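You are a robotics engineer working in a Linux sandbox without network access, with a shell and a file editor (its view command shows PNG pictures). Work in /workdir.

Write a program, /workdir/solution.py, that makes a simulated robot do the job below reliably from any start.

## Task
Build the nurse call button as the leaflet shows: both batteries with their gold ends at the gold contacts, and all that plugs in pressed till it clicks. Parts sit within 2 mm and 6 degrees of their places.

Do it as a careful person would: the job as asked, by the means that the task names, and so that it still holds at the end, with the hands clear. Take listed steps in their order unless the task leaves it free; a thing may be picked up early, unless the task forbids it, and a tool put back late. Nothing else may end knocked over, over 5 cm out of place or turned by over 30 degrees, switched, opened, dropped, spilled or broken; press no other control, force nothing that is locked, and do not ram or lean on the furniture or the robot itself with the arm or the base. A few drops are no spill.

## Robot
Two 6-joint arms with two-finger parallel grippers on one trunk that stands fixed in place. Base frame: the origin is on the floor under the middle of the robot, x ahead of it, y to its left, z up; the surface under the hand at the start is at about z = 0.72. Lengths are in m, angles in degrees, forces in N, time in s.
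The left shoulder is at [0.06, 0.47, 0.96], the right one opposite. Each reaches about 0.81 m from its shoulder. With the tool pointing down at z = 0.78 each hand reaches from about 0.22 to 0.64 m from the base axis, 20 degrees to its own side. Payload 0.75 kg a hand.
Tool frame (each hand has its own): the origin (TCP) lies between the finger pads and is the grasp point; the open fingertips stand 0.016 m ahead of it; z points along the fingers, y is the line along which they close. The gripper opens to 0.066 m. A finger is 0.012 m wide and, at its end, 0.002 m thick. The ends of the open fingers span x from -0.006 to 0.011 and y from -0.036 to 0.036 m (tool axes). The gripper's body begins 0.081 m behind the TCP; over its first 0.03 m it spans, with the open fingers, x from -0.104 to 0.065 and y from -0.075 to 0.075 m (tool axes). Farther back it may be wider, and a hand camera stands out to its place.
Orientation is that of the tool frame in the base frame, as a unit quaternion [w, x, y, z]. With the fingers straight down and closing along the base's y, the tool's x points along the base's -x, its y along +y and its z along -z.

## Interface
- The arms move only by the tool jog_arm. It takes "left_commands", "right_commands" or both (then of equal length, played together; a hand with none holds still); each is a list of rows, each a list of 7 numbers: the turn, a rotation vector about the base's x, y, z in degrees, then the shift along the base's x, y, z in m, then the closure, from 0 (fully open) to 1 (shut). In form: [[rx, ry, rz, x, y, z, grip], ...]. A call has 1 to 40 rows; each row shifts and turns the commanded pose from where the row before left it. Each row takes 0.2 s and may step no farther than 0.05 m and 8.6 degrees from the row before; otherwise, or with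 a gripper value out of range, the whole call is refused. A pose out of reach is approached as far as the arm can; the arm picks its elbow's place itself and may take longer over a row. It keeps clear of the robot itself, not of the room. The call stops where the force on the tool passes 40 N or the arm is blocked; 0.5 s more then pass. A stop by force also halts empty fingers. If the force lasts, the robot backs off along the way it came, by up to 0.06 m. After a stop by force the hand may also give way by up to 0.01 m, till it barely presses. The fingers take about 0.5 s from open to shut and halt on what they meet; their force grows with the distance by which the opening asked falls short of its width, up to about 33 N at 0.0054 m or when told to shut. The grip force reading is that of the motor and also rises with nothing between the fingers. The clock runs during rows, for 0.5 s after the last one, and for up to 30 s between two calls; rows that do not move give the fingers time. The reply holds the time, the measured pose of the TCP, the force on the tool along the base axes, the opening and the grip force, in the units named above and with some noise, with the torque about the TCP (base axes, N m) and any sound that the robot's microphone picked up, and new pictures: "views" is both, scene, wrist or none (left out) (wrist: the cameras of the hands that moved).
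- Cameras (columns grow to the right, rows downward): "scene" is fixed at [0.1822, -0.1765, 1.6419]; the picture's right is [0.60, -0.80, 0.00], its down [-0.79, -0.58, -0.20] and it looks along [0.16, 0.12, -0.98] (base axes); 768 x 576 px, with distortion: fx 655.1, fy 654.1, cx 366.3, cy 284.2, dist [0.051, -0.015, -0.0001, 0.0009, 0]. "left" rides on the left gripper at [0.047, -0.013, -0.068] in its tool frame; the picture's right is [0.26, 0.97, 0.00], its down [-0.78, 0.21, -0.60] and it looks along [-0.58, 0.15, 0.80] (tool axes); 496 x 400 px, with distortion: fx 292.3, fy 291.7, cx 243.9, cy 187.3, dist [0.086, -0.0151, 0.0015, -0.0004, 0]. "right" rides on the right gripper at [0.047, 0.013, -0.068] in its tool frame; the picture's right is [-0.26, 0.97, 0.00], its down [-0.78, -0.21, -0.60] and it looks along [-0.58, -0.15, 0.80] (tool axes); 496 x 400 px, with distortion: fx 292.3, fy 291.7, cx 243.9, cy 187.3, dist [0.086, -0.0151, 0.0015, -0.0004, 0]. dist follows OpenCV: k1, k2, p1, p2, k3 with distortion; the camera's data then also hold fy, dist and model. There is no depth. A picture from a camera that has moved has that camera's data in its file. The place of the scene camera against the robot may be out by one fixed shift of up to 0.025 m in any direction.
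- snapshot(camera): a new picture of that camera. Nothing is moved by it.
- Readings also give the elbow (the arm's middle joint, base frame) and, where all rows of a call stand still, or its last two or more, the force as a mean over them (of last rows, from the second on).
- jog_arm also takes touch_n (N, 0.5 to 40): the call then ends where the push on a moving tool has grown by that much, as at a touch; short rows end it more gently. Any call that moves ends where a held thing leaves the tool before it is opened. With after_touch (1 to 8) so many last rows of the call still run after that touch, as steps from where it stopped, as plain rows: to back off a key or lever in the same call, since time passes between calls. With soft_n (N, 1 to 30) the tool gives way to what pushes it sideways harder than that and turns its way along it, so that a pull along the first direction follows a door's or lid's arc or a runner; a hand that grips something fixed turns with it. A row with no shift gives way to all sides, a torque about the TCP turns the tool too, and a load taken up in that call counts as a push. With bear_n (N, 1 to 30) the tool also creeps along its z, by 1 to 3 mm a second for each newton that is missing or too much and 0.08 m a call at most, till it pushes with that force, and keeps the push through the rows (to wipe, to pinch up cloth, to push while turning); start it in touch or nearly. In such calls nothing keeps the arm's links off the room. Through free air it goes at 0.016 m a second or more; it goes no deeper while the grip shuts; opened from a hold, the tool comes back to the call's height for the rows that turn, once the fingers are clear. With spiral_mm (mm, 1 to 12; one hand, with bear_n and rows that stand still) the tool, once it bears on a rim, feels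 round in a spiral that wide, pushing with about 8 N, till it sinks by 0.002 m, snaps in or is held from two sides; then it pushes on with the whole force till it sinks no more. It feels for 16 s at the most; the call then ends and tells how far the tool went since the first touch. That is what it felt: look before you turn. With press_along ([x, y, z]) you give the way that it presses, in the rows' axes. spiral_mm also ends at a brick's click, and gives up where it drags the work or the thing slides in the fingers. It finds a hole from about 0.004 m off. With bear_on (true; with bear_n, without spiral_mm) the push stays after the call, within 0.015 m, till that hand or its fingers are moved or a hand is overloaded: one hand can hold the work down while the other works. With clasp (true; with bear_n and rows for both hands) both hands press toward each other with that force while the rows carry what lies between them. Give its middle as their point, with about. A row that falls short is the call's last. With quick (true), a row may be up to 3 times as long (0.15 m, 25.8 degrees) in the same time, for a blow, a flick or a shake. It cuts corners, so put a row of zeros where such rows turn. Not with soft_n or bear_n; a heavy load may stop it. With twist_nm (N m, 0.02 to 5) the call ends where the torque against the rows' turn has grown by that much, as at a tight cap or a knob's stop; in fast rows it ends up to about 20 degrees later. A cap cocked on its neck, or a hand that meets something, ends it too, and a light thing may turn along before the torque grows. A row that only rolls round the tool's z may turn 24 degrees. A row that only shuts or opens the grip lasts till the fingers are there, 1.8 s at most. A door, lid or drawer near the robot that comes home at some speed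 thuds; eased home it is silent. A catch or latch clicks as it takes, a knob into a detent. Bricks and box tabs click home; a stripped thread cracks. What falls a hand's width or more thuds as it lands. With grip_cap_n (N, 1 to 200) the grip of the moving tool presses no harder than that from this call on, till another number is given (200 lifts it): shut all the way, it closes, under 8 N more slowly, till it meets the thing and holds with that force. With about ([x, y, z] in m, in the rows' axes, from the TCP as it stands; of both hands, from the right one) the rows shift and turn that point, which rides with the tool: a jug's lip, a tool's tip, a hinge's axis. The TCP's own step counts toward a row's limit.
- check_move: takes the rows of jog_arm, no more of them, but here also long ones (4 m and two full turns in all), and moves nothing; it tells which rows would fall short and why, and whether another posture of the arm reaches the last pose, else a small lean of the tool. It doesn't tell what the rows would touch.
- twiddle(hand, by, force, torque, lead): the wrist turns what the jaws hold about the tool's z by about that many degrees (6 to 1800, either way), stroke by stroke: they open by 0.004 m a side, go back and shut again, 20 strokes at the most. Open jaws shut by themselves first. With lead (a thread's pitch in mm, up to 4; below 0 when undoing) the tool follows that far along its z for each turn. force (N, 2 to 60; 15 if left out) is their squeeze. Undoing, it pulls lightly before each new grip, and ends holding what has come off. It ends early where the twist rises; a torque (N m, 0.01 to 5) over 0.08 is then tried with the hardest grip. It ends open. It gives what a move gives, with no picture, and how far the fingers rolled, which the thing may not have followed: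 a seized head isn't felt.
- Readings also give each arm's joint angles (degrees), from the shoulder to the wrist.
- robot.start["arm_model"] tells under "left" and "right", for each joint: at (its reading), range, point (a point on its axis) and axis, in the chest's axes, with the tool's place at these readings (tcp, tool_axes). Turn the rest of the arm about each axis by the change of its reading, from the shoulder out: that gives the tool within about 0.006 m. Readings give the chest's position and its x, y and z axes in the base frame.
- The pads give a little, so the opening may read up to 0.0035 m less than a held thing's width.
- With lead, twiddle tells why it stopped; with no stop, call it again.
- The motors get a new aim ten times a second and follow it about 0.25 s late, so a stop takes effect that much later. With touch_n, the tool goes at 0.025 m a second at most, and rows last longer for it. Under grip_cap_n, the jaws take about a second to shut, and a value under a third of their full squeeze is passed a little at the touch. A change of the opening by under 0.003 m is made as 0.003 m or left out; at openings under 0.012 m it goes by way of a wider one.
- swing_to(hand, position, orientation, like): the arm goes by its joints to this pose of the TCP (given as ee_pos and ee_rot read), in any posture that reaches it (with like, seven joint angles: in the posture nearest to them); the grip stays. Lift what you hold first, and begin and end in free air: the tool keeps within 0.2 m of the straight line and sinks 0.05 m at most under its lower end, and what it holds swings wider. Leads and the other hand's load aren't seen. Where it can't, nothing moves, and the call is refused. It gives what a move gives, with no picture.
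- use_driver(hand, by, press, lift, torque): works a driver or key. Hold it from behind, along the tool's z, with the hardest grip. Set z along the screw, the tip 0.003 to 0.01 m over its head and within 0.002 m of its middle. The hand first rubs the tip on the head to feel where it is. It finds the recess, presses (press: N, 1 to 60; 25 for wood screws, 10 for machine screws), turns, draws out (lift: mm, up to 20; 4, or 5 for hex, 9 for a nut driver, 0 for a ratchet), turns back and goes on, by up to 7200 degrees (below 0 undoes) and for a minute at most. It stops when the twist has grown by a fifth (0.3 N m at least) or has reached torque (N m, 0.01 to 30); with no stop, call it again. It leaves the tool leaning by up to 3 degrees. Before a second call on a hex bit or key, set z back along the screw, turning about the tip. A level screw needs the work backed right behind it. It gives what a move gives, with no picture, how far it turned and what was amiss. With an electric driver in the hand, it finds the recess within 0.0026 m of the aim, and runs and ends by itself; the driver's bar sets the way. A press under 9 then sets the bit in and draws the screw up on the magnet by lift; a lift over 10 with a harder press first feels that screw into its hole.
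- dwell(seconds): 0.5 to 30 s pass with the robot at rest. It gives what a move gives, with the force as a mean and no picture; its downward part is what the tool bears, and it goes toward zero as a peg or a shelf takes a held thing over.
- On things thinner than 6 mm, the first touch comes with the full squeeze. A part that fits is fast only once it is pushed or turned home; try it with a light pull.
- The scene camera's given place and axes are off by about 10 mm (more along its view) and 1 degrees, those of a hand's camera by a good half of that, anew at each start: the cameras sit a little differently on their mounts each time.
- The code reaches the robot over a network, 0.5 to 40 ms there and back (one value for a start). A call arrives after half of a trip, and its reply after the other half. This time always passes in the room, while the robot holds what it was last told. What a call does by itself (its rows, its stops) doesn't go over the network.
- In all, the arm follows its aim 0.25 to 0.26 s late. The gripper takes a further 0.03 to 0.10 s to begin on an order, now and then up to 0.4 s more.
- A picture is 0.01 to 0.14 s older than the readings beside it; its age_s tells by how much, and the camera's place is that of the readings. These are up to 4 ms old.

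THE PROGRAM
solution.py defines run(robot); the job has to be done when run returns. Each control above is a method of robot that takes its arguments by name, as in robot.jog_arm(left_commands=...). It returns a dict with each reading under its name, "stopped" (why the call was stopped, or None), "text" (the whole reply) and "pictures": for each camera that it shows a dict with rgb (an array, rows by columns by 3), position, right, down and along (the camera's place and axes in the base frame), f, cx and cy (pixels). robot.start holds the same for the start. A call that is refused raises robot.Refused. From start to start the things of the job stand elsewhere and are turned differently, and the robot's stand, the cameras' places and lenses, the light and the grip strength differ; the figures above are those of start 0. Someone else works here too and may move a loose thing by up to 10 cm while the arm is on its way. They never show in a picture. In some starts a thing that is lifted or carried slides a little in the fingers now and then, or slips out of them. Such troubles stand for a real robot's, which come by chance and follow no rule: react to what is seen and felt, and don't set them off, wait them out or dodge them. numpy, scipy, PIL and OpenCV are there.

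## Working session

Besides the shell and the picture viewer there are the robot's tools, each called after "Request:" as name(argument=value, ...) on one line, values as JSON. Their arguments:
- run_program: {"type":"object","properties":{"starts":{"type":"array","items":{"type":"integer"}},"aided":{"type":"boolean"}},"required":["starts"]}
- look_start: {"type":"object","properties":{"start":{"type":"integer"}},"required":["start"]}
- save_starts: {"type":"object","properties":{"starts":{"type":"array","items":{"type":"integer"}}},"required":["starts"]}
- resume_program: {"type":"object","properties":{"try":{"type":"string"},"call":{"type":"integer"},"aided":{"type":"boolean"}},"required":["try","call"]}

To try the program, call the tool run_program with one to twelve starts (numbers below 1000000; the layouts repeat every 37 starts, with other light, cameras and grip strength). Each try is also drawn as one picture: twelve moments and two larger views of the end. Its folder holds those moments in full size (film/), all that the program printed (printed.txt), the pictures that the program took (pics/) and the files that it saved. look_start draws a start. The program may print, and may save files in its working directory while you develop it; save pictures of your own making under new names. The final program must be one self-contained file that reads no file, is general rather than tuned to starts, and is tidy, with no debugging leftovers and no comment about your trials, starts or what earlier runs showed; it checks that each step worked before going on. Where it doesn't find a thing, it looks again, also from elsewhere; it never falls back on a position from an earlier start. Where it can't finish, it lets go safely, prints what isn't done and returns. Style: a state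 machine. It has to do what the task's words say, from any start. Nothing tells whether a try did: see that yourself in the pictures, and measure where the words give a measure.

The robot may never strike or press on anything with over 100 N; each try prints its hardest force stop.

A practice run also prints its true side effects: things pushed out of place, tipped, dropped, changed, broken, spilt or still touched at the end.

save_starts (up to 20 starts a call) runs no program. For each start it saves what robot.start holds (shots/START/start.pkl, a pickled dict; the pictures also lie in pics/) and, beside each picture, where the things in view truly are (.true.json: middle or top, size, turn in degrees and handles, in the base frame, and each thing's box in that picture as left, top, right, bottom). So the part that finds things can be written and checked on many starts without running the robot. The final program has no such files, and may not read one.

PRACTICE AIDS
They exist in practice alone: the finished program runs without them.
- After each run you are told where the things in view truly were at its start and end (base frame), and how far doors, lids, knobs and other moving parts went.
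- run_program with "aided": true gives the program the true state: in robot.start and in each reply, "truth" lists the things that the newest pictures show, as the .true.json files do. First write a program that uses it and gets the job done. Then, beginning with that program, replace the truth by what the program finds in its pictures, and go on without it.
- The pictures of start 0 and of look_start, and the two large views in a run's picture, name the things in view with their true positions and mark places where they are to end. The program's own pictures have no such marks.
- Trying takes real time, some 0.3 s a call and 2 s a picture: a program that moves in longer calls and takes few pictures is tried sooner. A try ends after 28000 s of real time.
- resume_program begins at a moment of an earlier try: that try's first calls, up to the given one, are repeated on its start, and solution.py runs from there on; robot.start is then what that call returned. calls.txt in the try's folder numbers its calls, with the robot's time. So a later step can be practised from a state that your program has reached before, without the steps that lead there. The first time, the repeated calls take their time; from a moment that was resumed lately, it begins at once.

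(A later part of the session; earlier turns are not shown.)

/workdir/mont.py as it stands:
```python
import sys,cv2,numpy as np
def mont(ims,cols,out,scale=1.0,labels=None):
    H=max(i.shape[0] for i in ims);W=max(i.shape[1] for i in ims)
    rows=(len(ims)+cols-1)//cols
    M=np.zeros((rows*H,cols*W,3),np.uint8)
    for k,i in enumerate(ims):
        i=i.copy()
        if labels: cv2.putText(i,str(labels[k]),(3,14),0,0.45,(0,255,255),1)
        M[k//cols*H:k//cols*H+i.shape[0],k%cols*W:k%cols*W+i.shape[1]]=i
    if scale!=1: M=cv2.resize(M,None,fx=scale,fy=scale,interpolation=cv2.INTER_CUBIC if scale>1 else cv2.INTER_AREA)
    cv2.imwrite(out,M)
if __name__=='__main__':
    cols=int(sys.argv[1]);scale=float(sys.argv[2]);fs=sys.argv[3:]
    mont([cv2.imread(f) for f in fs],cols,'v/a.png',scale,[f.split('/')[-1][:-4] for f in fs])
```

View /workdir/v/a.png

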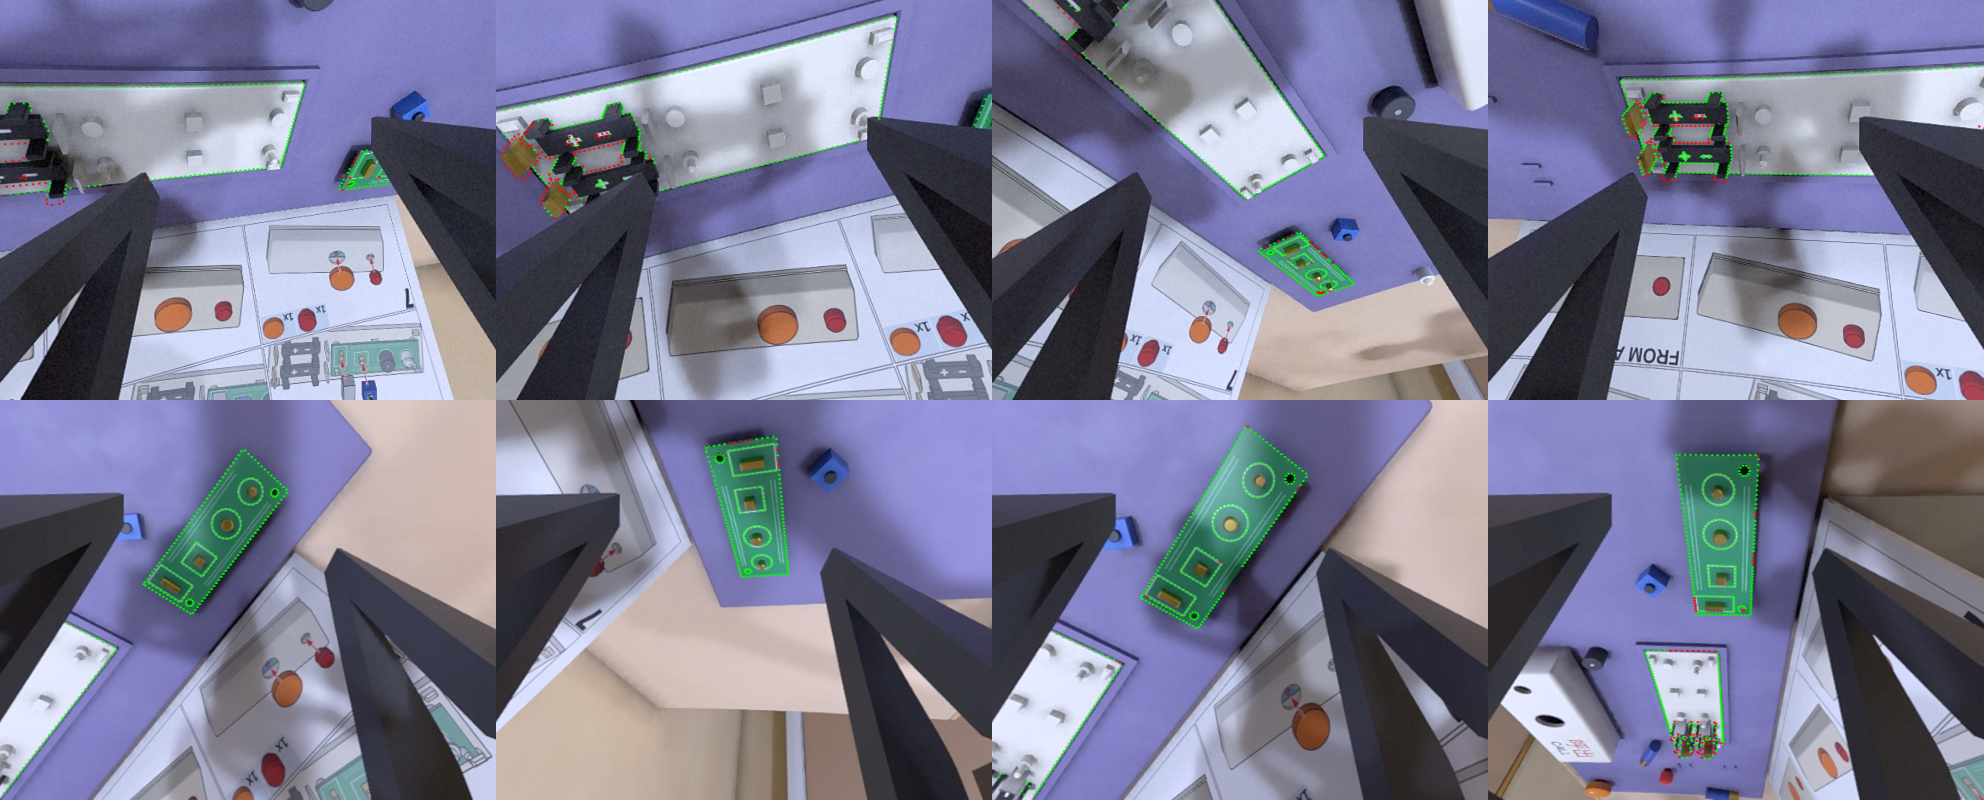

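```bash
cd /workdir; ls; ls src runs; wc -l src/* *.py; cat src/a_base.py src/b_shapes.py src/c_models.py
```

```text
an1.py
an2.py
an3.py
cal1.pkl
cal1.py
crop.py
dev.py
kin.py
lib0.py
lib1.py
mont.py
pics
plot.py
rect.py
runs
shots
solution.py
src
start0
t.py
v
runs:
003_start0
004_start0
005_start0
005_start13
005_start24
005_start33
006_start27
006_start32
006_start7

src:
a_base.py
b_shapes.py
c_models.py
d_view.py
   71 src/a_base.py
  101 src/b_shapes.py
   44 src/c_models.py
  143 src/d_view.py
   13 an1.py
   19 an2.py
   25 an3.py
   28 cal1.py
   11 crop.py
   22 dev.py
   25 kin.py
   26 lib0.py
   57 lib1.py
   14 mont.py
   18 plot.py
   19 rect.py
  104 solution.py
   12 t.py
  752 total
import cv2
import numpy as np
from scipy.spatial.transform import Rotation

MM = 0.001
DEG = np.pi / 180
UP = np.array([0.0, 0.0, 1.0])


# ---------------------------------------------------------------- poses (4 x 4 matrices)

def pose(place=(0, 0, 0), turn=None):
    T = np.eye(4)
    T[:3, 3] = place
    if turn is not None:
        T[:3, :3] = turn
    return T


def rotation(vector):
    return cv2.Rodrigues(np.asarray(vector, float))[0]


def rot_x(angle):
    return rotation((angle, 0, 0))


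def rot_y(angle):
    return rotation((0, angle, 0))


def rot_z(angle):
    return rotation((0, 0, angle))


def rotvec(R):
    return Rotation.from_matrix(R[:3, :3]).as_rotvec()


def inv(T):
    return pose(-T[:3, :3].T @ T[:3, 3], T[:3, :3].T)


def apply(T, points):
    return np.asarray(points) @ T[:3, :3].T + T[:3, 3]


def nudge(T, step):
    """T shifted by step[:3] and turned about its own origin by step[3:], in the outer frame's axes."""
    return pose(T[:3, 3] + step[:3], rotation(step[3:]) @ T[:3, :3])


def gap(A, B):
    """The step that nudges B onto A."""
    return np.r_[A[:3, 3] - B[:3, 3], rotvec(A[:3, :3] @ B[:3, :3].T)]


def norm(v):
    return np.linalg.norm(v, axis=-1)


def unit(v):
    return v / np.maximum(np.linalg.norm(v, axis=-1, keepdims=True), 1e-12)


def wrap(angle, period=2 * np.pi):
    return (angle + period / 2) % period - period / 2


def yaw_of(T):
    return np.arctan2(T[1, 0], T[0, 0])


# ---------------------------------------------------------------- shapes

COLOURS = {
    "purple": (84, 78, 142), "table": (160, 130, 118), "white": (165, 166, 182), "black": (26, 26, 33),
    "green": (22, 92, 60), "gold": (125, 92, 22), "blue": (22, 50, 140), "red": (140, 20, 28),
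    "orange": (175, 78, 18), "grey": (95, 95, 104), "hole": (24, 24, 40), "ink": (130, 35, 45),
}
PAINT = {name: k for k, name in enumerate(COLOURS)}
LOG_COLOUR = np.log(np.array(list(COLOURS.values()), float) + 12)
BOX, CYLINDER, BALL = range(3)


class Solid:
    """A box, an upright cylinder or an ellipsoid, given in mm.

    `edges` says whether its outline is tracked; a `drawn` one is only a thin printed line along that outline.
    """

    def __init__(self, kind, colour, centre, size, turn=None, edges=True, drawn=False):
        self.kind, self.paint, self.edges, self.drawn = kind, PAINT[colour], edges, drawn
        self.frame = pose(np.array(centre) * MM, turn)
        self.half = np.array(size) * MM / 2


def box(colour, x, y, z, length, width, **options):
    return Solid(BOX, colour, (x, y, (z[0] + z[1]) / 2), (length, width, z[1] - z[0]), **options)


def disc(colour, x, y, z, diameter, **options):
    return Solid(CYLINDER, colour, (x, y, (z[0] + z[1]) / 2), (diameter, diameter, z[1] - z[0]), **options)


def outline(solid, eye, spacing):
    """Points and tangents, in the solid's unit coordinates, on the edges and limbs that `eye` may see."""
    eye = apply(inv(solid.frame), eye) / solid.half
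    points, tangents = [], []

    def along(length):
        n = int(np.clip(length / spacing, 1, 60))
        return (np.arange(n) + 0.5) / n * 2 - 1

    def add(p, t):
        points.append(p)
        tangents.append(np.broadcast_to(t, p.shape))

    axes = np.eye(3)
    if solid.kind == BOX:
        for i, j, k in ((0, 1, 2), (1, 2, 0), (2, 0, 1)):
            if solid.half[i] > 0.6 * MM:
                for a in (-1, 1):
                    for b in (-1, 1):
                        if (a * eye[j] > 1) != (b * eye[k] > 1):
                            add(along(2 * solid.half[i])[:, None] * axes[i] + a * axes[j] + b * axes[k], axes[i])
        return (np.vstack(points), np.vstack(tangents)) if points else (np.zeros((0, 3)),) * 2
    angle = np.pi * along(max(2 * np.pi * solid.half[0], 10 * spacing))
    ring, rim = np.c_[np.cos(angle), np.sin(angle), 0 * angle], np.c_[-np.sin(angle), np.cos(angle), 0 * angle]
    if solid.kind == BALL:
        far = norm(eye)
        side = unit(np.cross(eye, axes[np.argmin(np.abs(eye))]))
        plane = np.array([side, np.cross(eye / far, side), eye / far])
        return ring @ plane * np.sqrt(1 - far ** -2) + eye / far ** 2, rim @ plane
    for end in (-1, 1):
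        keep = (ring @ eye > 1) != (end * eye[2] > 1)
        add(ring[keep] + end * axes[2], rim[keep])
    far = norm(eye[:2])
    if far > 1 and solid.half[2] > 0.6 * MM:
        for a in np.arctan2(eye[1], eye[0]) + np.array([-1, 1]) * np.arccos(1 / far):
            add(along(2 * solid.half[2])[:, None] * axes[2] + (np.cos(a), np.sin(a), 0), axes[2])
    return np.vstack(points), np.vstack(tangents)


def cast(things, eye, rays):
    """For each unit ray from `eye`: the distance to the first solid it meets, that solid and its thing's number."""
    depth = np.full(len(rays), np.inf)
    paint, owner = np.full(len(rays), -1), np.full(len(rays), -1)
    for number, (solids, T) in enumerate(things):
        for solid in solids:
            frame = T @ solid.frame
            to_centre = frame[:3, 3] - eye
            near = np.flatnonzero(to_centre @ to_centre - (rays @ to_centre) ** 2 < solid.half @ solid.half)
            if solid.drawn or not len(near):
                continue
            o = -to_centre @ frame[:3, :3] / solid.half
            d = rays[near] @ frame[:3, :3] / solid.half + 1e-9
            flat = (3, 1, 0)[solid.kind]
            enter, leave = np.zeros(len(near)), np.full(len(near), np.inf)
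            for i in range(3 - flat, 3):
                a, b = (-1 - o[i]) / d[:, i], (1 - o[i]) / d[:, i]
                enter, leave = np.maximum(enter, np.minimum(a, b)), np.minimum(leave, np.maximum(a, b))
            if flat < 3:
                o, d = o[:3 - flat], d[:, :3 - flat]
                a, b = (d * d).sum(1), d @ o
                square = b * b - a * (o @ o - 1)
                root = np.sqrt(np.maximum(square, 0))
                enter = np.where(square > 0, np.maximum(enter, (-b - root) / a), np.inf)
                leave = np.minimum(leave, (-b + root) / a)
            hit = (enter < leave) & (enter < depth[near])
            depth[near[hit]], paint[near[hit]], owner[near[hit]] = enter[hit], solid.paint, number
    return depth, paint, owner


# ---------------------------------------------------------------- the things of the job
# The unit's frame lies on the work board under the middle of the back: x runs toward the batteries, y toward the
# leaflet, z up. Each part's frame lies under the middle of its foot. Sizes are in mm.

PLATE = 2.6
MAT_THICKNESS = 9.0
BENCH = [box("purple", 0, -50, (-MAT_THICKNESS, 0), 580, 270),
         box("table", 0, 0, (-40, -MAT_THICKNESS), 3000, 3000, edges=False)]


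def back_solids():
    top = PLATE
    solids = [box("white", 0, 0, (top - 0.3, top), 170, 58)]
    for y in (-12, 12):
        solids += [disc("white", x, y, (top, top + 6), 8, edges=False) for x in (-73, 15)]
        solids.append(box("white", -29, y, (top, top + 6), 8, 8, edges=False))
    solids += [disc("white", x, 12, (top, top + 13), 3.6, edges=False) for x in (-73, 15)]
    solids += [box("white", x, y, (top, top + 6), 8, 3, edges=False) for x in (-78, 78) for y in (-24, 24)]
    for y in (-12.3, 12.3):
        solids.append(box("black", 53, y, (top, top + 6), 40, 10))
        solids += [box("white", x, y, (top + 6, top + 6.1), length, width) for x, length, width in
                   ((46.5, 6, 1.6), (59, 6, 1.6), (59, 1.6, 6))]
        for side in (-1, 1):
            solids += [box("black", 53 + x, y + side * 8.7, (top, top + 16), 6, 2.6) for x in (-15, 15)]
        solids.append(box("gold", 80, y, (top, top + 17), 2.4, 12))
        solids.append(box("grey", 26, y, (top, top + 17), 2.4, 12, edges=False))
    return solids


def board_solids():
    top = 2.0
    solids = [box("green", 0, 0, (0, top), 100, 36)]
    solids += [disc("hole", x, 12, (top, top + 0.05), 4.6) for x in (-44, 44)]
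    solids += [disc("gold", -35, 0, (top, top + 6), 5, edges=False), disc("gold", -11, 0, (top, top + 6), 7, edges=False),
               box("gold", 17, 0, (top, top + 6), 6, 6, edges=False), box("gold", 40.5, -5, (top, top + 6), 4, 12, edges=False)]
    ink = (top, top + 0.01)
    solids += [disc("white", -35, 0, ink, 15, drawn=True), disc("white", -11, 0, ink, 18, drawn=True),
               box("white", 17, 0, ink, 16, 16, drawn=True), box("white", 40.5, -5, ink, 14, 24, drawn=True)]
    return solids


BACK, BOARD = back_solids(), board_solids()
```

```bash
cd /workdir; cat src/d_view.py; cat kin.py lib1.py dev.py
```

```text
# ---------------------------------------------------------------- pictures and fitting shapes to them

class View:
    """One picture with its lens, the camera's pose as best known, and what the fingers hide."""

    def __init__(self, picture):
        self.rgb = np.asarray(picture["rgb"])[..., :3].astype(np.float32)
        self.height, self.width = self.rgb.shape[:2]
        self.focal = np.array([picture["f"], picture.get("fy", picture["f"])])
        self.centre = np.array([picture["cx"], picture["cy"]])
        self.lens = np.array(picture.get("dist", np.zeros(5)), float)
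        axes = np.array([picture["right"], picture["down"], picture["along"]]).T
        self.read = pose(picture["position"], Rotation.from_matrix(axes).as_matrix())
        self.camera = self.read
        self.hidden = np.zeros((self.height, self.width), np.uint8)

    def project(self, points, camera=None):
        p = apply(inv(self.camera if camera is None else camera), points)
        x, y = np.moveaxis(np.clip(p[..., :2] / np.maximum(p[..., 2:], 1e-4), -1.6, 1.6), -1, 0)
        k1, k2, p1, p2 = self.lens[:4]
        r = x * x + y * y
        radial = 1 + k1 * r + k2 * r * r
        bent = (x * radial + 2 * p1 * x * y + p2 * (r + 2 * x * x), y * radial + p1 * (r + 2 * y * y) + 2 * p2 * x * y)
        return np.stack(bent, -1) * self.focal + self.centre

    def rays(self, pixels):
        K = np.array([[self.focal[0], 0, self.centre[0]], [0, self.focal[1], self.centre[1]], [0, 0, 1]])
        flat = cv2.undistortPoints(np.asarray(pixels, float).reshape(-1, 1, 2), K, self.lens)[:, 0]
        return unit(np.c_[flat, np.ones(len(flat))]) @ self.camera[:3, :3].T

    def on_plane(self, pixels, height):
        rays = self.rays(pixels)
        return self.camera[:3, 3] + rays * ((height - self.camera[2, 3]) / np.minimum(rays[:, 2:], -0.05))

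    def shows(self, pixels, margin=2):
        u, v = np.moveaxis(np.rint(pixels).astype(int), -1, 0)
        inside = (u >= margin) & (u < self.width - margin) & (v >= margin) & (v < self.height - margin)
        return inside & (self.hidden[np.clip(v, 0, self.height - 1), np.clip(u, 0, self.width - 1)] == 0)

    def sample(self, pixels, image=None):
        image = self.rgb if image is None else image
        return cv2.remap(image, pixels.astype(np.float32), None, cv2.INTER_LINEAR, borderMode=cv2.BORDER_REPLICATE)


def visible_edges(view, targets, others, spacing):
    """Where the targets' outlines should show: 3-d points, picture normals and the colour step across each."""
    eye = view.camera[:3, 3]
    points, tangents, kinds = [np.zeros((0, 3))], [np.zeros((0, 3))], [np.zeros((0, 2), int)]
    for solids, T in targets:
        for solid in solids:
            if solid.edges:
                frame = T @ solid.frame
                far = max(norm(frame[:3, 3] - eye), 0.07)
                p, t = outline(solid, apply(inv(T), eye), spacing * far / view.focal[0])
                points.append(apply(frame, p * solid.half))
                tangents.append((t * solid.half) @ frame[:3, :3].T)
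                kinds.append(np.tile((solid.paint, solid.drawn), (len(p), 1)))
    X, tangent, kind = np.vstack(points), unit(np.vstack(tangents)), np.vstack(kinds)
    keep = view.shows(view.project(X), 4) & ((X - eye) @ view.camera[:3, 2] > 0.02)
    X, tangent, own, drawn = X[keep], tangent[keep], kind[keep, 0], kind[keep, 1] > 0
    ray, far = unit(X - eye), norm(X - eye)
    across = unit(np.cross(ray, tangent)) / view.focal[0] * np.where(drawn, 2, 1.2)[:, None]
    depth, paint, _ = cast(targets + others, eye, unit(np.vstack([ray - across, ray + across])))
    depth, paint = depth.reshape(2, -1), paint.reshape(2, -1)
    keep = (depth.max(0) > far - 1.5 * MM) & (depth.min(0) < far + 4 * MM) & (paint >= 0).all(0)
    keep &= np.where(drawn, paint[0] == paint[1], (paint[0] != paint[1]) & (paint == own).any(0))
    keep &= norm(np.cross(ray, tangent)) > 0.25
    step = LOG_COLOUR[np.where(drawn, own, paint[1])] - LOG_COLOUR[paint[0]]
    X, tangent, across = X[keep], tangent[keep], across[keep]
    pixel = view.project(X)
    normal = unit(view.project(X + 1e-4 * tangent) - pixel)[:, ::-1] * (1, -1)
    normal *= np.sign((normal * (view.project(X + 0.1 * across) - pixel)).sum(1))[:, None]
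    return X, normal, step[keep], drawn[keep]


def find_edges(view, pixel, normal, step, drawn, reach):
    """Looks along each normal for the expected colour step or line; returns its offset in pixels and strength."""
    k = 2 if reach <= 6 else 1
    offsets = np.arange(-reach - 3, reach + 3.01, 1 / k)
    line = pixel[:, None] + offsets[:, None] * normal[:, None]
    side = (normal[:, ::-1] * (1, -1))[:, None] * 1.2
    profile = (view.sample(line - side) + view.sample(line) + view.sample(line + side)) / 3
    weight = step - 0.6 * step.mean(1, keepdims=True)
    weight /= np.maximum((weight * step).sum(1, keepdims=True), 0.04)
    level = (np.log(profile + 12) * weight[:, None]).sum(2)
    ridge = level - np.maximum(np.roll(level, 2 * k, 1), np.roll(level, -2 * k, 1))
    rise = np.minimum(np.where(drawn[:, None], ridge, np.roll(level, -k, 1) - np.roll(level, k, 1)), 1.5)
    rise[~view.shows(line, 0) | (np.abs(offsets) > reach)] = 0
    best = np.argmax(rise * (1 - 0.5 * (offsets / (reach + 1)) ** 2), 1)
    best = np.clip(best, 3 * k, len(offsets) - 1 - 3 * k)
    rows = np.arange(len(pixel))
    near = best[:, None] + np.arange(-2 * k, 2 * k + 1)
    colours = profile[rows[:, None], near]
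    slope = (np.diff(colours, axis=1) * unit(colours[:, -1] - colours[:, 0])[:, None]).sum(2)
    bright = (colours[:, 1:] + colours[:, :-1]).sum(2)
    peak = np.where(drawn[:, None], bright - bright.min(1, keepdims=True), slope)
    peak = np.maximum(peak - 0.4 * peak.max(1, keepdims=True), 0) + 1e-9
    return (peak * (offsets[near][:, 1:] - 0.5 / k)).sum(1) / peak.sum(1), rise[rows, best]


class Fit:
    """A fitted frame, what the picture alone says of it, and the share of the expected edges that were found."""

    def __init__(self, frame, information, support, count):
        self.frame, self.information, self.support, self.count = frame, information, support, count


def fit(view, targets, others, frame, prior, reaches=(5, 3, 2), moves_camera=False, spacing=4.0, start=None):
    """Moves `frame`, and with it either the targets or the camera, until the targets' edges meet the picture's.

    `prior` is the information matrix that ties the frame to where it was; the search begins at `start`.
    """
    camera, current = view.camera, frame if start is None else start
    result = Fit(current, np.zeros((6, 6)), 0.0, 0)
    for reach in reaches:
        motion = current @ inv(frame)
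        placed = targets if moves_camera else [(solids, motion @ T) for solids, T in targets]
        view.camera = motion @ camera if moves_camera else camera
        X, normal, step, drawn = visible_edges(view, placed, others, spacing)
        if len(X) < 8:
            break
        pixel = view.project(X)
        offset, strength = find_edges(view, pixel, normal, step, drawn, reach)
        pull = np.stack([((view.project(X + 1e-5 * axis) - pixel) * normal).sum(1) for axis in np.eye(3)], 1) / 1e-5
        J = np.c_[pull, np.cross(X - current[:3, 3], pull)] * (-1 if moves_camera else 1)
        trust = np.clip((strength - 0.08) / 0.25, 0, 1) / (0.5 ** 2 * max(1, len(X) / 40))
        away, change = gap(current, frame), np.zeros(6)
        for scale in np.geomspace(reach * 1.2, max(0.8, reach * 0.25), 6):
            weight = trust / (1 + ((offset - J @ change) / scale) ** 2) ** 2
            information = (J.T * weight) @ J
            change = np.linalg.solve(information + prior, J.T @ (weight * offset) - prior @ away)
        current = nudge(current, change)
        found = (np.abs(offset - J @ change) < 1.2) & (strength > 0.15)
        result = Fit(current, information, found.mean(), int(found.sum()))
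    view.camera = camera
    return result


def spread(shift, turn):
    """The information matrix of independent errors: shifts in mm and turns in degrees, one or three of each."""
    return np.diag(1 / np.r_[np.ones(3) * shift * MM, np.ones(3) * turn * DEG] ** 2)
import numpy as np
from scipy.spatial.transform import Rotation as Rot
def qmat(q): return Rot.from_quat([q[1],q[2],q[3],q[0]]).as_matrix()
def rx(a): c,s=np.cos(a),np.sin(a); return np.array([[1,0,0],[0,c,-s],[0,s,c]])
def ry(a): c,s=np.cos(a),np.sin(a); return np.array([[c,0,s],[0,1,0],[-s,0,c]])
def rz(a): c,s=np.cos(a),np.sin(a); return np.array([[c,-s,0],[s,c,0],[0,0,1]])
SH={'left':np.array([0.0601,0.47,0.9598]),'right':np.array([0.0601,-0.47,0.9598])}
UP=np.array([0.05955,0,0.3]); FORE=0.3; HAND=0.1998
def fk(h,q,full=False):
    R1=rz(q[0]);R2=R1@ry(q[1]);e=SH[h]+R2@UP;R3=R2@ry(q[2]);w=e+R3[:,2]*FORE
    R4=R3@rz(q[3]);R5=R4@ry(q[4]);R=R5@rz(q[5]);p=w+R[:,2]*HAND
    if not full: return p,R
    ax=np.array([R1[:,2],R1[:,1],R2[:,1],R3[:,2],R4[:,1],R5[:,2]]);pt=np.array([SH[h],SH[h],e,w,w,w])
    J=np.vstack([np.cross(ax,p-pt).T,ax.T])
    return p,R,J,e
def ik(h,p,R):
    w=p-R[:,2]*HAND-SH[h]; q1=np.arctan2(w[1],w[0]); r=np.hypot(w[0],w[1]); L=np.hypot(r,w[2]); a=np.linalg.norm(UP); off=np.arctan2(UP[0],UP[2])
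    c=np.clip((L*L-a*a-FORE**2)/(2*a*FORE),-1,1); b=np.arccos(c)
    q2=np.arctan2(r,w[2])-np.arctan2(FORE*np.sin(b),a+FORE*np.cos(b))-off; q3=b+off
    M=(rz(q1)@ry(q2+q3)).T@R
    q5=np.arccos(np.clip(M[2,2],-1,1)); q4=np.arctan2(M[1,2],M[0,2]); q6=np.arctan2(M[2,1],-M[2,0])
    return np.array([q1,q2,q3,q4,q5,q6])
def joints(h,r):
    j=np.radians(r[h+'_joint angles'])[[0,1,3,4,5,6]]
    return j*([-1,1,1,-1,1,-1] if h=='left' else 1)
import pickle,time
DOWN=np.array([[-1,0,0],[0,1,0],[0,0,-1.]])
D=np.radians
np.set_printoptions(precision=2,suppress=True,linewidth=170)
LOG=open('log.txt','w')
def log(*a): print(*a,file=LOG,flush=True)
class Bot:
    def __init__(s,robot):
        s.r=robot; s.last=robot.start; s.log=[('start',None,robot.start)]; s.grip={'left':0,'right':0}
        s.cmd={h:s.pose(h) for h in SH}; s.sag={h:D([0,0,-1.,0,.5,0]) for h in SH}; s.band={h:D([.3,.7,.65,.3,.15,.4]) for h in SH}
        s.truth={}; s.see(robot.start)
    def see(s,r):
        for t in r.get('truth') or []: s.truth[t['name']]=t
    def pose(s,h): return np.array(s.last[h+'_ee_pos']),qmat(s.last[h+'_ee_rot'])
    def q(s,h): return ik(h,*s.pose(h))
    def send(s,h,path,views='none',**k):
        p,R=s.cmd[h]; rows=[]
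        for p1,R1 in path:
            rows.append([*np.degrees(Rot.from_matrix(R1@R.T).as_rotvec()),*(p1-p),s.grip[h]]); p,R=p1,R1
        r=s.r.jog_arm(**{h+'_commands':[list(map(float,x)) for x in rows]},views=views,**k)
        s.cmd[h]=(p,R); s.last=r; s.see(r); s.log.append(('jog',(h,rows,k,p,R),r))
        if r['stopped'] or 'short' in r['text'] or 'sound' in r['text']: log('NOTE',r['stopped'],[l for l in r['text'].split('\n') if 'short' in l or 'sound' in l])
        return r
    def line(s,h,p1,R1,step=0.03,turn=7):
        p,R=s.cmd[h]; rv=Rot.from_matrix(R1@R.T).as_rotvec()
        n=int(max(1,np.ceil(np.linalg.norm(p1-p)/step),np.ceil(np.degrees(np.linalg.norm(rv))/turn)))
        return [(p+(p1-p)*t,Rot.from_rotvec(rv*t).as_matrix()@R) for t in np.arange(1,n+1)/n]
    def go(s,h,p,R,grip=None,views='none',hold=2,step=0.03,quiet=False,**k):
        if grip is not None: s.grip[h]=grip
        p=np.array(p,float); qd=ik(h,p,R); q0=s.q(h); dq=qd-q0
        sg=np.clip(dq/D(0.08),-1,1)
        qc=qd+s.sag[h]+s.band[h]*sg
        path=s.line(h,*fk(h,qc),step=step); path+= [path[-1]]*hold
        r=s.send(h,path,views,**k)
        q1=s.q(h); e=qc-q1
        moved=(np.abs(q1-q0)>D(0.12))&(np.sign(q1-q0)==np.sign(dq))
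        s.sag[h]=np.where(moved|(np.abs(dq)>D(0.08)),e-s.band[h]*sg,s.sag[h])
        p1,R1=s.pose(h)
        if not quiet: log(h,'go',p,'err',(p1-p)*1000,'dq',np.degrees(dq),'e',np.degrees(e),'t',r['clock'])
        return r
    def swing(s,h,p,R):
        x,y,z,w=Rot.from_matrix(R).as_quat()
        q=np.degrees(ik(h,np.array(p),R))*([-1,1,1,-1,1,-1] if h=='left' else 1)
        r=s.r.swing_to(hand=h,position=list(map(float,p)),orientation=[float(v) for v in (w,x,y,z)],like=[float(v) for v in (q[0],q[1],0,*q[2:])])
        s.cmd[h]=(np.array(p,float),R); s.last=r; s.see(r); s.log.append(('swing',(h,None,{},np.array(p,float),R),r)); return r
    def goq(s,h,qc,views='none',hold=2,**k):
        q0=ik(h,*s.cmd[h]); n=1
        while True:
            path=[fk(h,q0+(qc-q0)*t) for t in np.arange(0,n+1)/n]
            if all(np.linalg.norm(a[0]-b[0])<0.035 and Rot.from_matrix(a[1]@b[1].T).magnitude()<D(8) for a,b in zip(path,path[1:])): break
            n+=1
        return s.send(h,path[1:]+[path[-1]]*hold,views,**k)
    def snap(s,c):
        r=s.r.snapshot(camera=c); s.see(r); s.log.append(('snap',c,r)); return r
    def save(s): pickle.dump(s.log,open('log.pkl','wb'))
def reach(h,p,R):
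    q=ik(h,np.array(p),R); return q[1]<D(67) and q[2]>D(24) and abs(q[5])<D(170) and abs(q[3])<D(170) and D(12)<q[4]<D(122)
import glob,json,pickle,sys,time,os
for f in sorted(glob.glob('/workdir/src/[a-y]_*.py')): exec(compile(open(f).read(),f,'exec'))
from mont import mont
import kin
np.set_printoptions(precision=2,suppress=True,linewidth=170)
def draw(view,targets,others,s=1,box_=None,allpts=False):
    im=view.rgb[...,::-1]; im=(255*(im/max(np.percentile(im,99.7),1)).clip(0,1)**.7).astype(np.uint8)
    x0,y0,x1,y1=box_ or (0,0,view.width,view.height)
    im=cv2.resize(im[y0:y1,x0:x1],None,fx=s,fy=s,interpolation=cv2.INTER_CUBIC)
    def put(p,c):
        for q in p:
            q=(q-(x0,y0)+.5)*s-.5; cv2.circle(im,(int(q[0]*16),int(q[1]*16)),12 if s>1.5 else 8,c,-1,cv2.LINE_AA,4)
    if allpts:
        for solids,T in targets:
            for so in solids:
                p,_=outline(so,apply(inv(T),view.camera[:3,3]),allpts*MM); put(view.project(apply(T@so.frame,p*so.half)),(0,255,255))
        return im
    X,n,st,dr=visible_edges(view,targets,others,4)
    if len(X):
        p=view.project(X); o,g=find_edges(view,p,n,st,dr,2); ok=(abs(o)<1.2)&(g>.15)
        put(p[ok],(0,255,0)); put(p[~ok],(0,0,255))
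    return im
```

```bash
cd /workdir; cat mont.py crop.py cal1.py rect.py; ls shots/0 shots/0/pics; cat shots/0/pics/000_left.true.json | head -c 2500; ls runs/005_start0/pics | head -80 | tr '\n' ' '; python3 mont.py 2 1.5 shots/0/pics/000_left.png shots/0/pics/000_right.png
```

```text
import sys,cv2,numpy as np
def mont(ims,cols,out,scale=1.0,labels=None):
    H=max(i.shape[0] for i in ims);W=max(i.shape[1] for i in ims)
    rows=(len(ims)+cols-1)//cols
    M=np.zeros((rows*H,cols*W,3),np.uint8)
    for k,i in enumerate(ims):
        i=i.copy()
        if labels: cv2.putText(i,str(labels[k]),(3,14),0,0.45,(0,255,255),1)
        M[k//cols*H:k//cols*H+i.shape[0],k%cols*W:k%cols*W+i.shape[1]]=i
    if scale!=1: M=cv2.resize(M,None,fx=scale,fy=scale,interpolation=cv2.INTER_CUBIC if scale>1 else cv2.INTER_AREA)
    cv2.imwrite(out,M)
if __name__=='__main__':
    cols=int(sys.argv[1]);scale=float(sys.argv[2]);fs=sys.argv[3:]
    mont([cv2.imread(f) for f in fs],cols,'v/a.png',scale,[f.split('/')[-1][:-4] for f in fs])
import sys,cv2,numpy as np
from mont import mont
def crop(f,x0,y0,x1,y1,s=3,gain=None,grid=True):
    im=cv2.imread(f) if isinstance(f,str) else f
    c=im[y0:y1,x0:x1].astype(np.float32)
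    c=(255*(c/max(np.percentile(c,99.5),1))**0.7).clip(0,255).astype(np.uint8)
    c=cv2.resize(c,None,fx=s,fy=s,interpolation=cv2.INTER_CUBIC)
    if grid:
        for x in range((x0//20+1)*20,x1,20): cv2.line(c,(int((x-x0+.5)*s),0),(int((x-x0+.5)*s),6),(0,255,255)); cv2.putText(c,str(x),(int((x-x0)*s)-10,16),0,0.33,(0,255,255))
        for y in range((y0//20+1)*20,y1,20): cv2.line(c,(0,int((y-y0+.5)*s)),(6,int((y-y0+.5)*s)),(0,255,255)); cv2.putText(c,str(y),(7,int((y-y0)*s)+4),0,0.33,(0,255,255))
    return c
exec(open('dev.py').read())
out=[];ims=[]
rng=np.random.default_rng(0)
for d in sorted(glob.glob('runs/005*')):
    log=pickle.load(open(d+'/log.pkl','rb'))
    T={t['name']:t for t in log[0][2]['truth']}; b=T['call unit back']
    U=pose((*b['centre'][:2],0.729),rot_z(b['yaw']*DEG)); P=U@pose((-.185,.035,.008))
    things=[(BACK,U),(BOARD,P)]; bench=[(BENCH,U)]
    last={}
    for kind,a,r in log[1:]:
        h=a[0]
        if h not in r['pictures']: continue
        v=View(r['pictures'][h]); v.hidden=cv2.dilate(cv2.morphologyEx((cv2.blur(v.rgb.max(2),(5,5))<45).astype(np.uint8),cv2.MORPH_OPEN,np.ones((25,25))),np.ones((5,5)))
        tcp=pose(r[h+'_ee_pos'],kin.qmat(r[h+'_ee_rot']))
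        best=None
        for k in range(14):
            s=nudge(tcp,last[h]+(k>0)*rng.normal(size=6)*[.003,.003,.003,.01,.01,.01]) if h in last and k<8 else nudge(tcp,rng.normal(size=6)*[.006,.006,.006,.03,.03,.03])
            f=fit(v,things+bench,[],tcp,spread(15,5),(24,24,14,8,4,2),True,6,s)
            if best is None or f.support*f.count>best.support*best.count: best=f
            if best.support>.7 and best.count>60: break
        v.camera=best.frame@inv(tcp)@v.read
        f=fit(v,things,bench,best.frame,spread(15,5),(3,2,2),True,3); v.camera=f.frame@inv(tcp)@v.read
        g=gap(f.frame,tcp)
        if f.support>.6: last[h]=g
        out.append(dict(run=d,h=h,r=r,frame=f.frame,info=f.information,support=f.support,U=U,P=P,camera=v.camera,tcp=tcp))
        if d.endswith('24'): print(h,k,'%.2f'%f.support,f.count,g[:3]*1e3,g[3:]/DEG); ims.append(draw(v,things,bench))
pickle.dump(out,open('cal1.pkl','wb')); mont(ims[:4]+ims[-4:],4,'v/a.png')
print(np.array([o['support'] for o in out]))
# rectify a picture onto planes of the back's frame (u along its length toward the batteries, v away)
exec(open('src/a_base.py').read())
import json
def load(f):
    c=json.load(open(f[:-4]+'.json')); K=np.array([[c['f'],0,c['cx']],[0,c['fy'],c['cy']],[0,0,1]]); return cv2.imread(f),K,np.array(c['dist']),c
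def pnp(f,uv,X):
    im,K,dist,c=load(f)
    ok,r,t=cv2.solvePnP(np.array(X,float),np.array(uv,float),K,dist,flags=cv2.SOLVEPNP_SQPNP); return pose(t[:,0],cv2.Rodrigues(r)[0])
def rectify(f,T,z,u0,u1,v0,v1,s=7):
    im,K,dist,c=load(f)
    U,V=np.meshgrid(np.arange(u0,u1,1/s),np.arange(v1,v0,-1/s))
    X=apply(T,np.c_[U.ravel(),V.ravel(),np.full(U.size,z)]*MM)
    p=cv2.projectPoints(X,np.zeros(3),np.zeros(3),K,dist)[0].reshape(*U.shape,2).astype(np.float32)
    o=cv2.remap(im,p[...,0],p[...,1],cv2.INTER_CUBIC).astype(np.float32); o=(255*(o/np.percentile(o,99.5))**.7).clip(0,255).astype(np.uint8)
    for u in range(int(np.ceil(u0/10))*10,int(u1),10):
        cv2.putText(o,str(u),(int((u-u0)*s)-8,12),0,.4,(0,255,255))
        for v in range(int(np.ceil(v0/10))*10,int(v1),10): cv2.drawMarker(o,(int((u-u0)*s),int((v1-v)*s)),(0,0,255),0,5)
    for v in range(int(np.ceil(v0/10))*10,int(v1),10): cv2.putText(o,str(v),(0,int((v1-v)*s)+4),0,.4,(0,255,255))
    return o
shots/0:
pics
start.pkl

shots/0/pics:
000_left.json
000_left.png
000_left.true.json
000_right.json
000_right.png
000_right.true.json
000_scene.json
000_scene.png
000_scene.true.json
{"time_s": 0.0, "things": [{"name": "circuit board", "centre": [0.495, 0.05, 0.741], "size": [0.1, 0.036, 0.008], "yaw": -90.0, "tilt": 0, "foot_top_z": [0.737, 0.745], "box": [161, 147, 247, 186]}, {"name": "signal lamp", "centre": [0.297, -0.022, 0.736], "size": [0.013, 0.013, 0.014], "yaw": 144.0, "tilt": 0, "foot_top_z": [0.729, 0.743]}, {"name": "round buzzer", "centre": [0.462, -0.024, 0.735], "size": [0.016, 0.016, 0.012], "yaw": 19.0, "tilt": 0, "foot_top_z": [0.729, 0.741], "box": [134, 120, 151, 138]}, {"name": "push switch", "centre": [0.41, 0.055, 0.736], "size": [0.014, 0.014, 0.014], "yaw": -90.0, "tilt": 0, "foot_top_z":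 [0.729, 0.743], "box": [212, 89, 228, 108]}, {"name": "radio module", "centre": [0.365, 0.124, 0.735], "size": [0.012, 0.02, 0.012], "yaw": -36.0, "tilt": 0, "foot_top_z": [0.729, 0.741], "box": [284, 55, 307, 82]}, {"name": "battery cell", "centre": [0.279, -0.309, 0.736], "size": [0.05, 0.014, 0.014], "yaw": 8.0, "tilt": 9, "foot_top_z": [0.728, 0.744]}, {"name": "battery cell", "centre": [0.383, -0.281, 0.736], "size": [0.05, 0.014, 0.014], "yaw": -14.0, "tilt": 9, "foot_top_z": [0.728, 0.744]}, {"name": "call unit cover", "centre": [0.34, -0.135, 0.742], "size": [0.17, 0.058, 0.027], "yaw": -90.0, "tilt": 0, "foot_top_z": [0.729, 0.756], "box": [-36, -34, 114, 31]}, {"name": "round call key", "centre": [0.28, -0.372, 0.737], "size": [0.036, 0.036, 0.017], "yaw": -53.0, "tilt": 0, "foot_top_z": [0.729, 0.746]}, {"name": "lamp lens", "centre": [0.387, -0.243, 0.737], "size": [0.018, 0.018, 0.017], "yaw": 172.0, "tilt": 0, "foot_top_z": [0.729, 0.746]}, {"name": "purple work board", "centre": [0.41, -0.135, 0.728], "size": [0.58, 0.27, 0.017], "yaw": -90.0, "tilt": 0, "foot_top_z": [0.72, 0.737], "box": [-36, -34, 359, 208]}, {"name": "call unit back", "centre": [0.46, -0.135, 0.739], "size": [0.17, 0.058, 0.02], "yaw": -90.0, "tilt": 0, "foot_top_z": [0.729, 0.749], "box": [-32, 62, 120, 145]}, {"name": "call button leaflet", "centre": [0.645, -0.135, 0.853], "size": [0.42, 0.193, 0.265], "yaw": -90.0, "tilt": 0, "foot_top_z": [0.72, 0.985], "box": [-37, 178, 218, 411]}]}000_left.json 000_left.png 000_right.json 000_right.png 000_scene.json 000_scene.png 005_right.json 005_right.png 008_right.json 008_right.png 012_right.json 012_right.png 016_right.json 016_right.png 020_right.json 020_right.png 024_right.json 024_right.png 027_right.json 027_right.png 031_right.json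 031_right.png 035_right.json 035_right.png 039_right.json 039_right.png 043_right.json 043_right.png 047_right.json 047_right.png 051_right.json 051_right.png 054_right.json 054_right.png 060_left.json 060_left.png 064_left.json 064_left.png 067_left.json 067_left.png 071_left.json 071_left.png 075_left.json 075_left.png 079_left.json 079_left.png 083_left.json 083_left.png 086_left.json 086_left.png 090_left.json 090_left.png 094_left.json 094_left.png 098_left.json 098_left.png 101_left.json 101_left.png 105_left.json 105_left.png 108_left.json 108_left.png 
```

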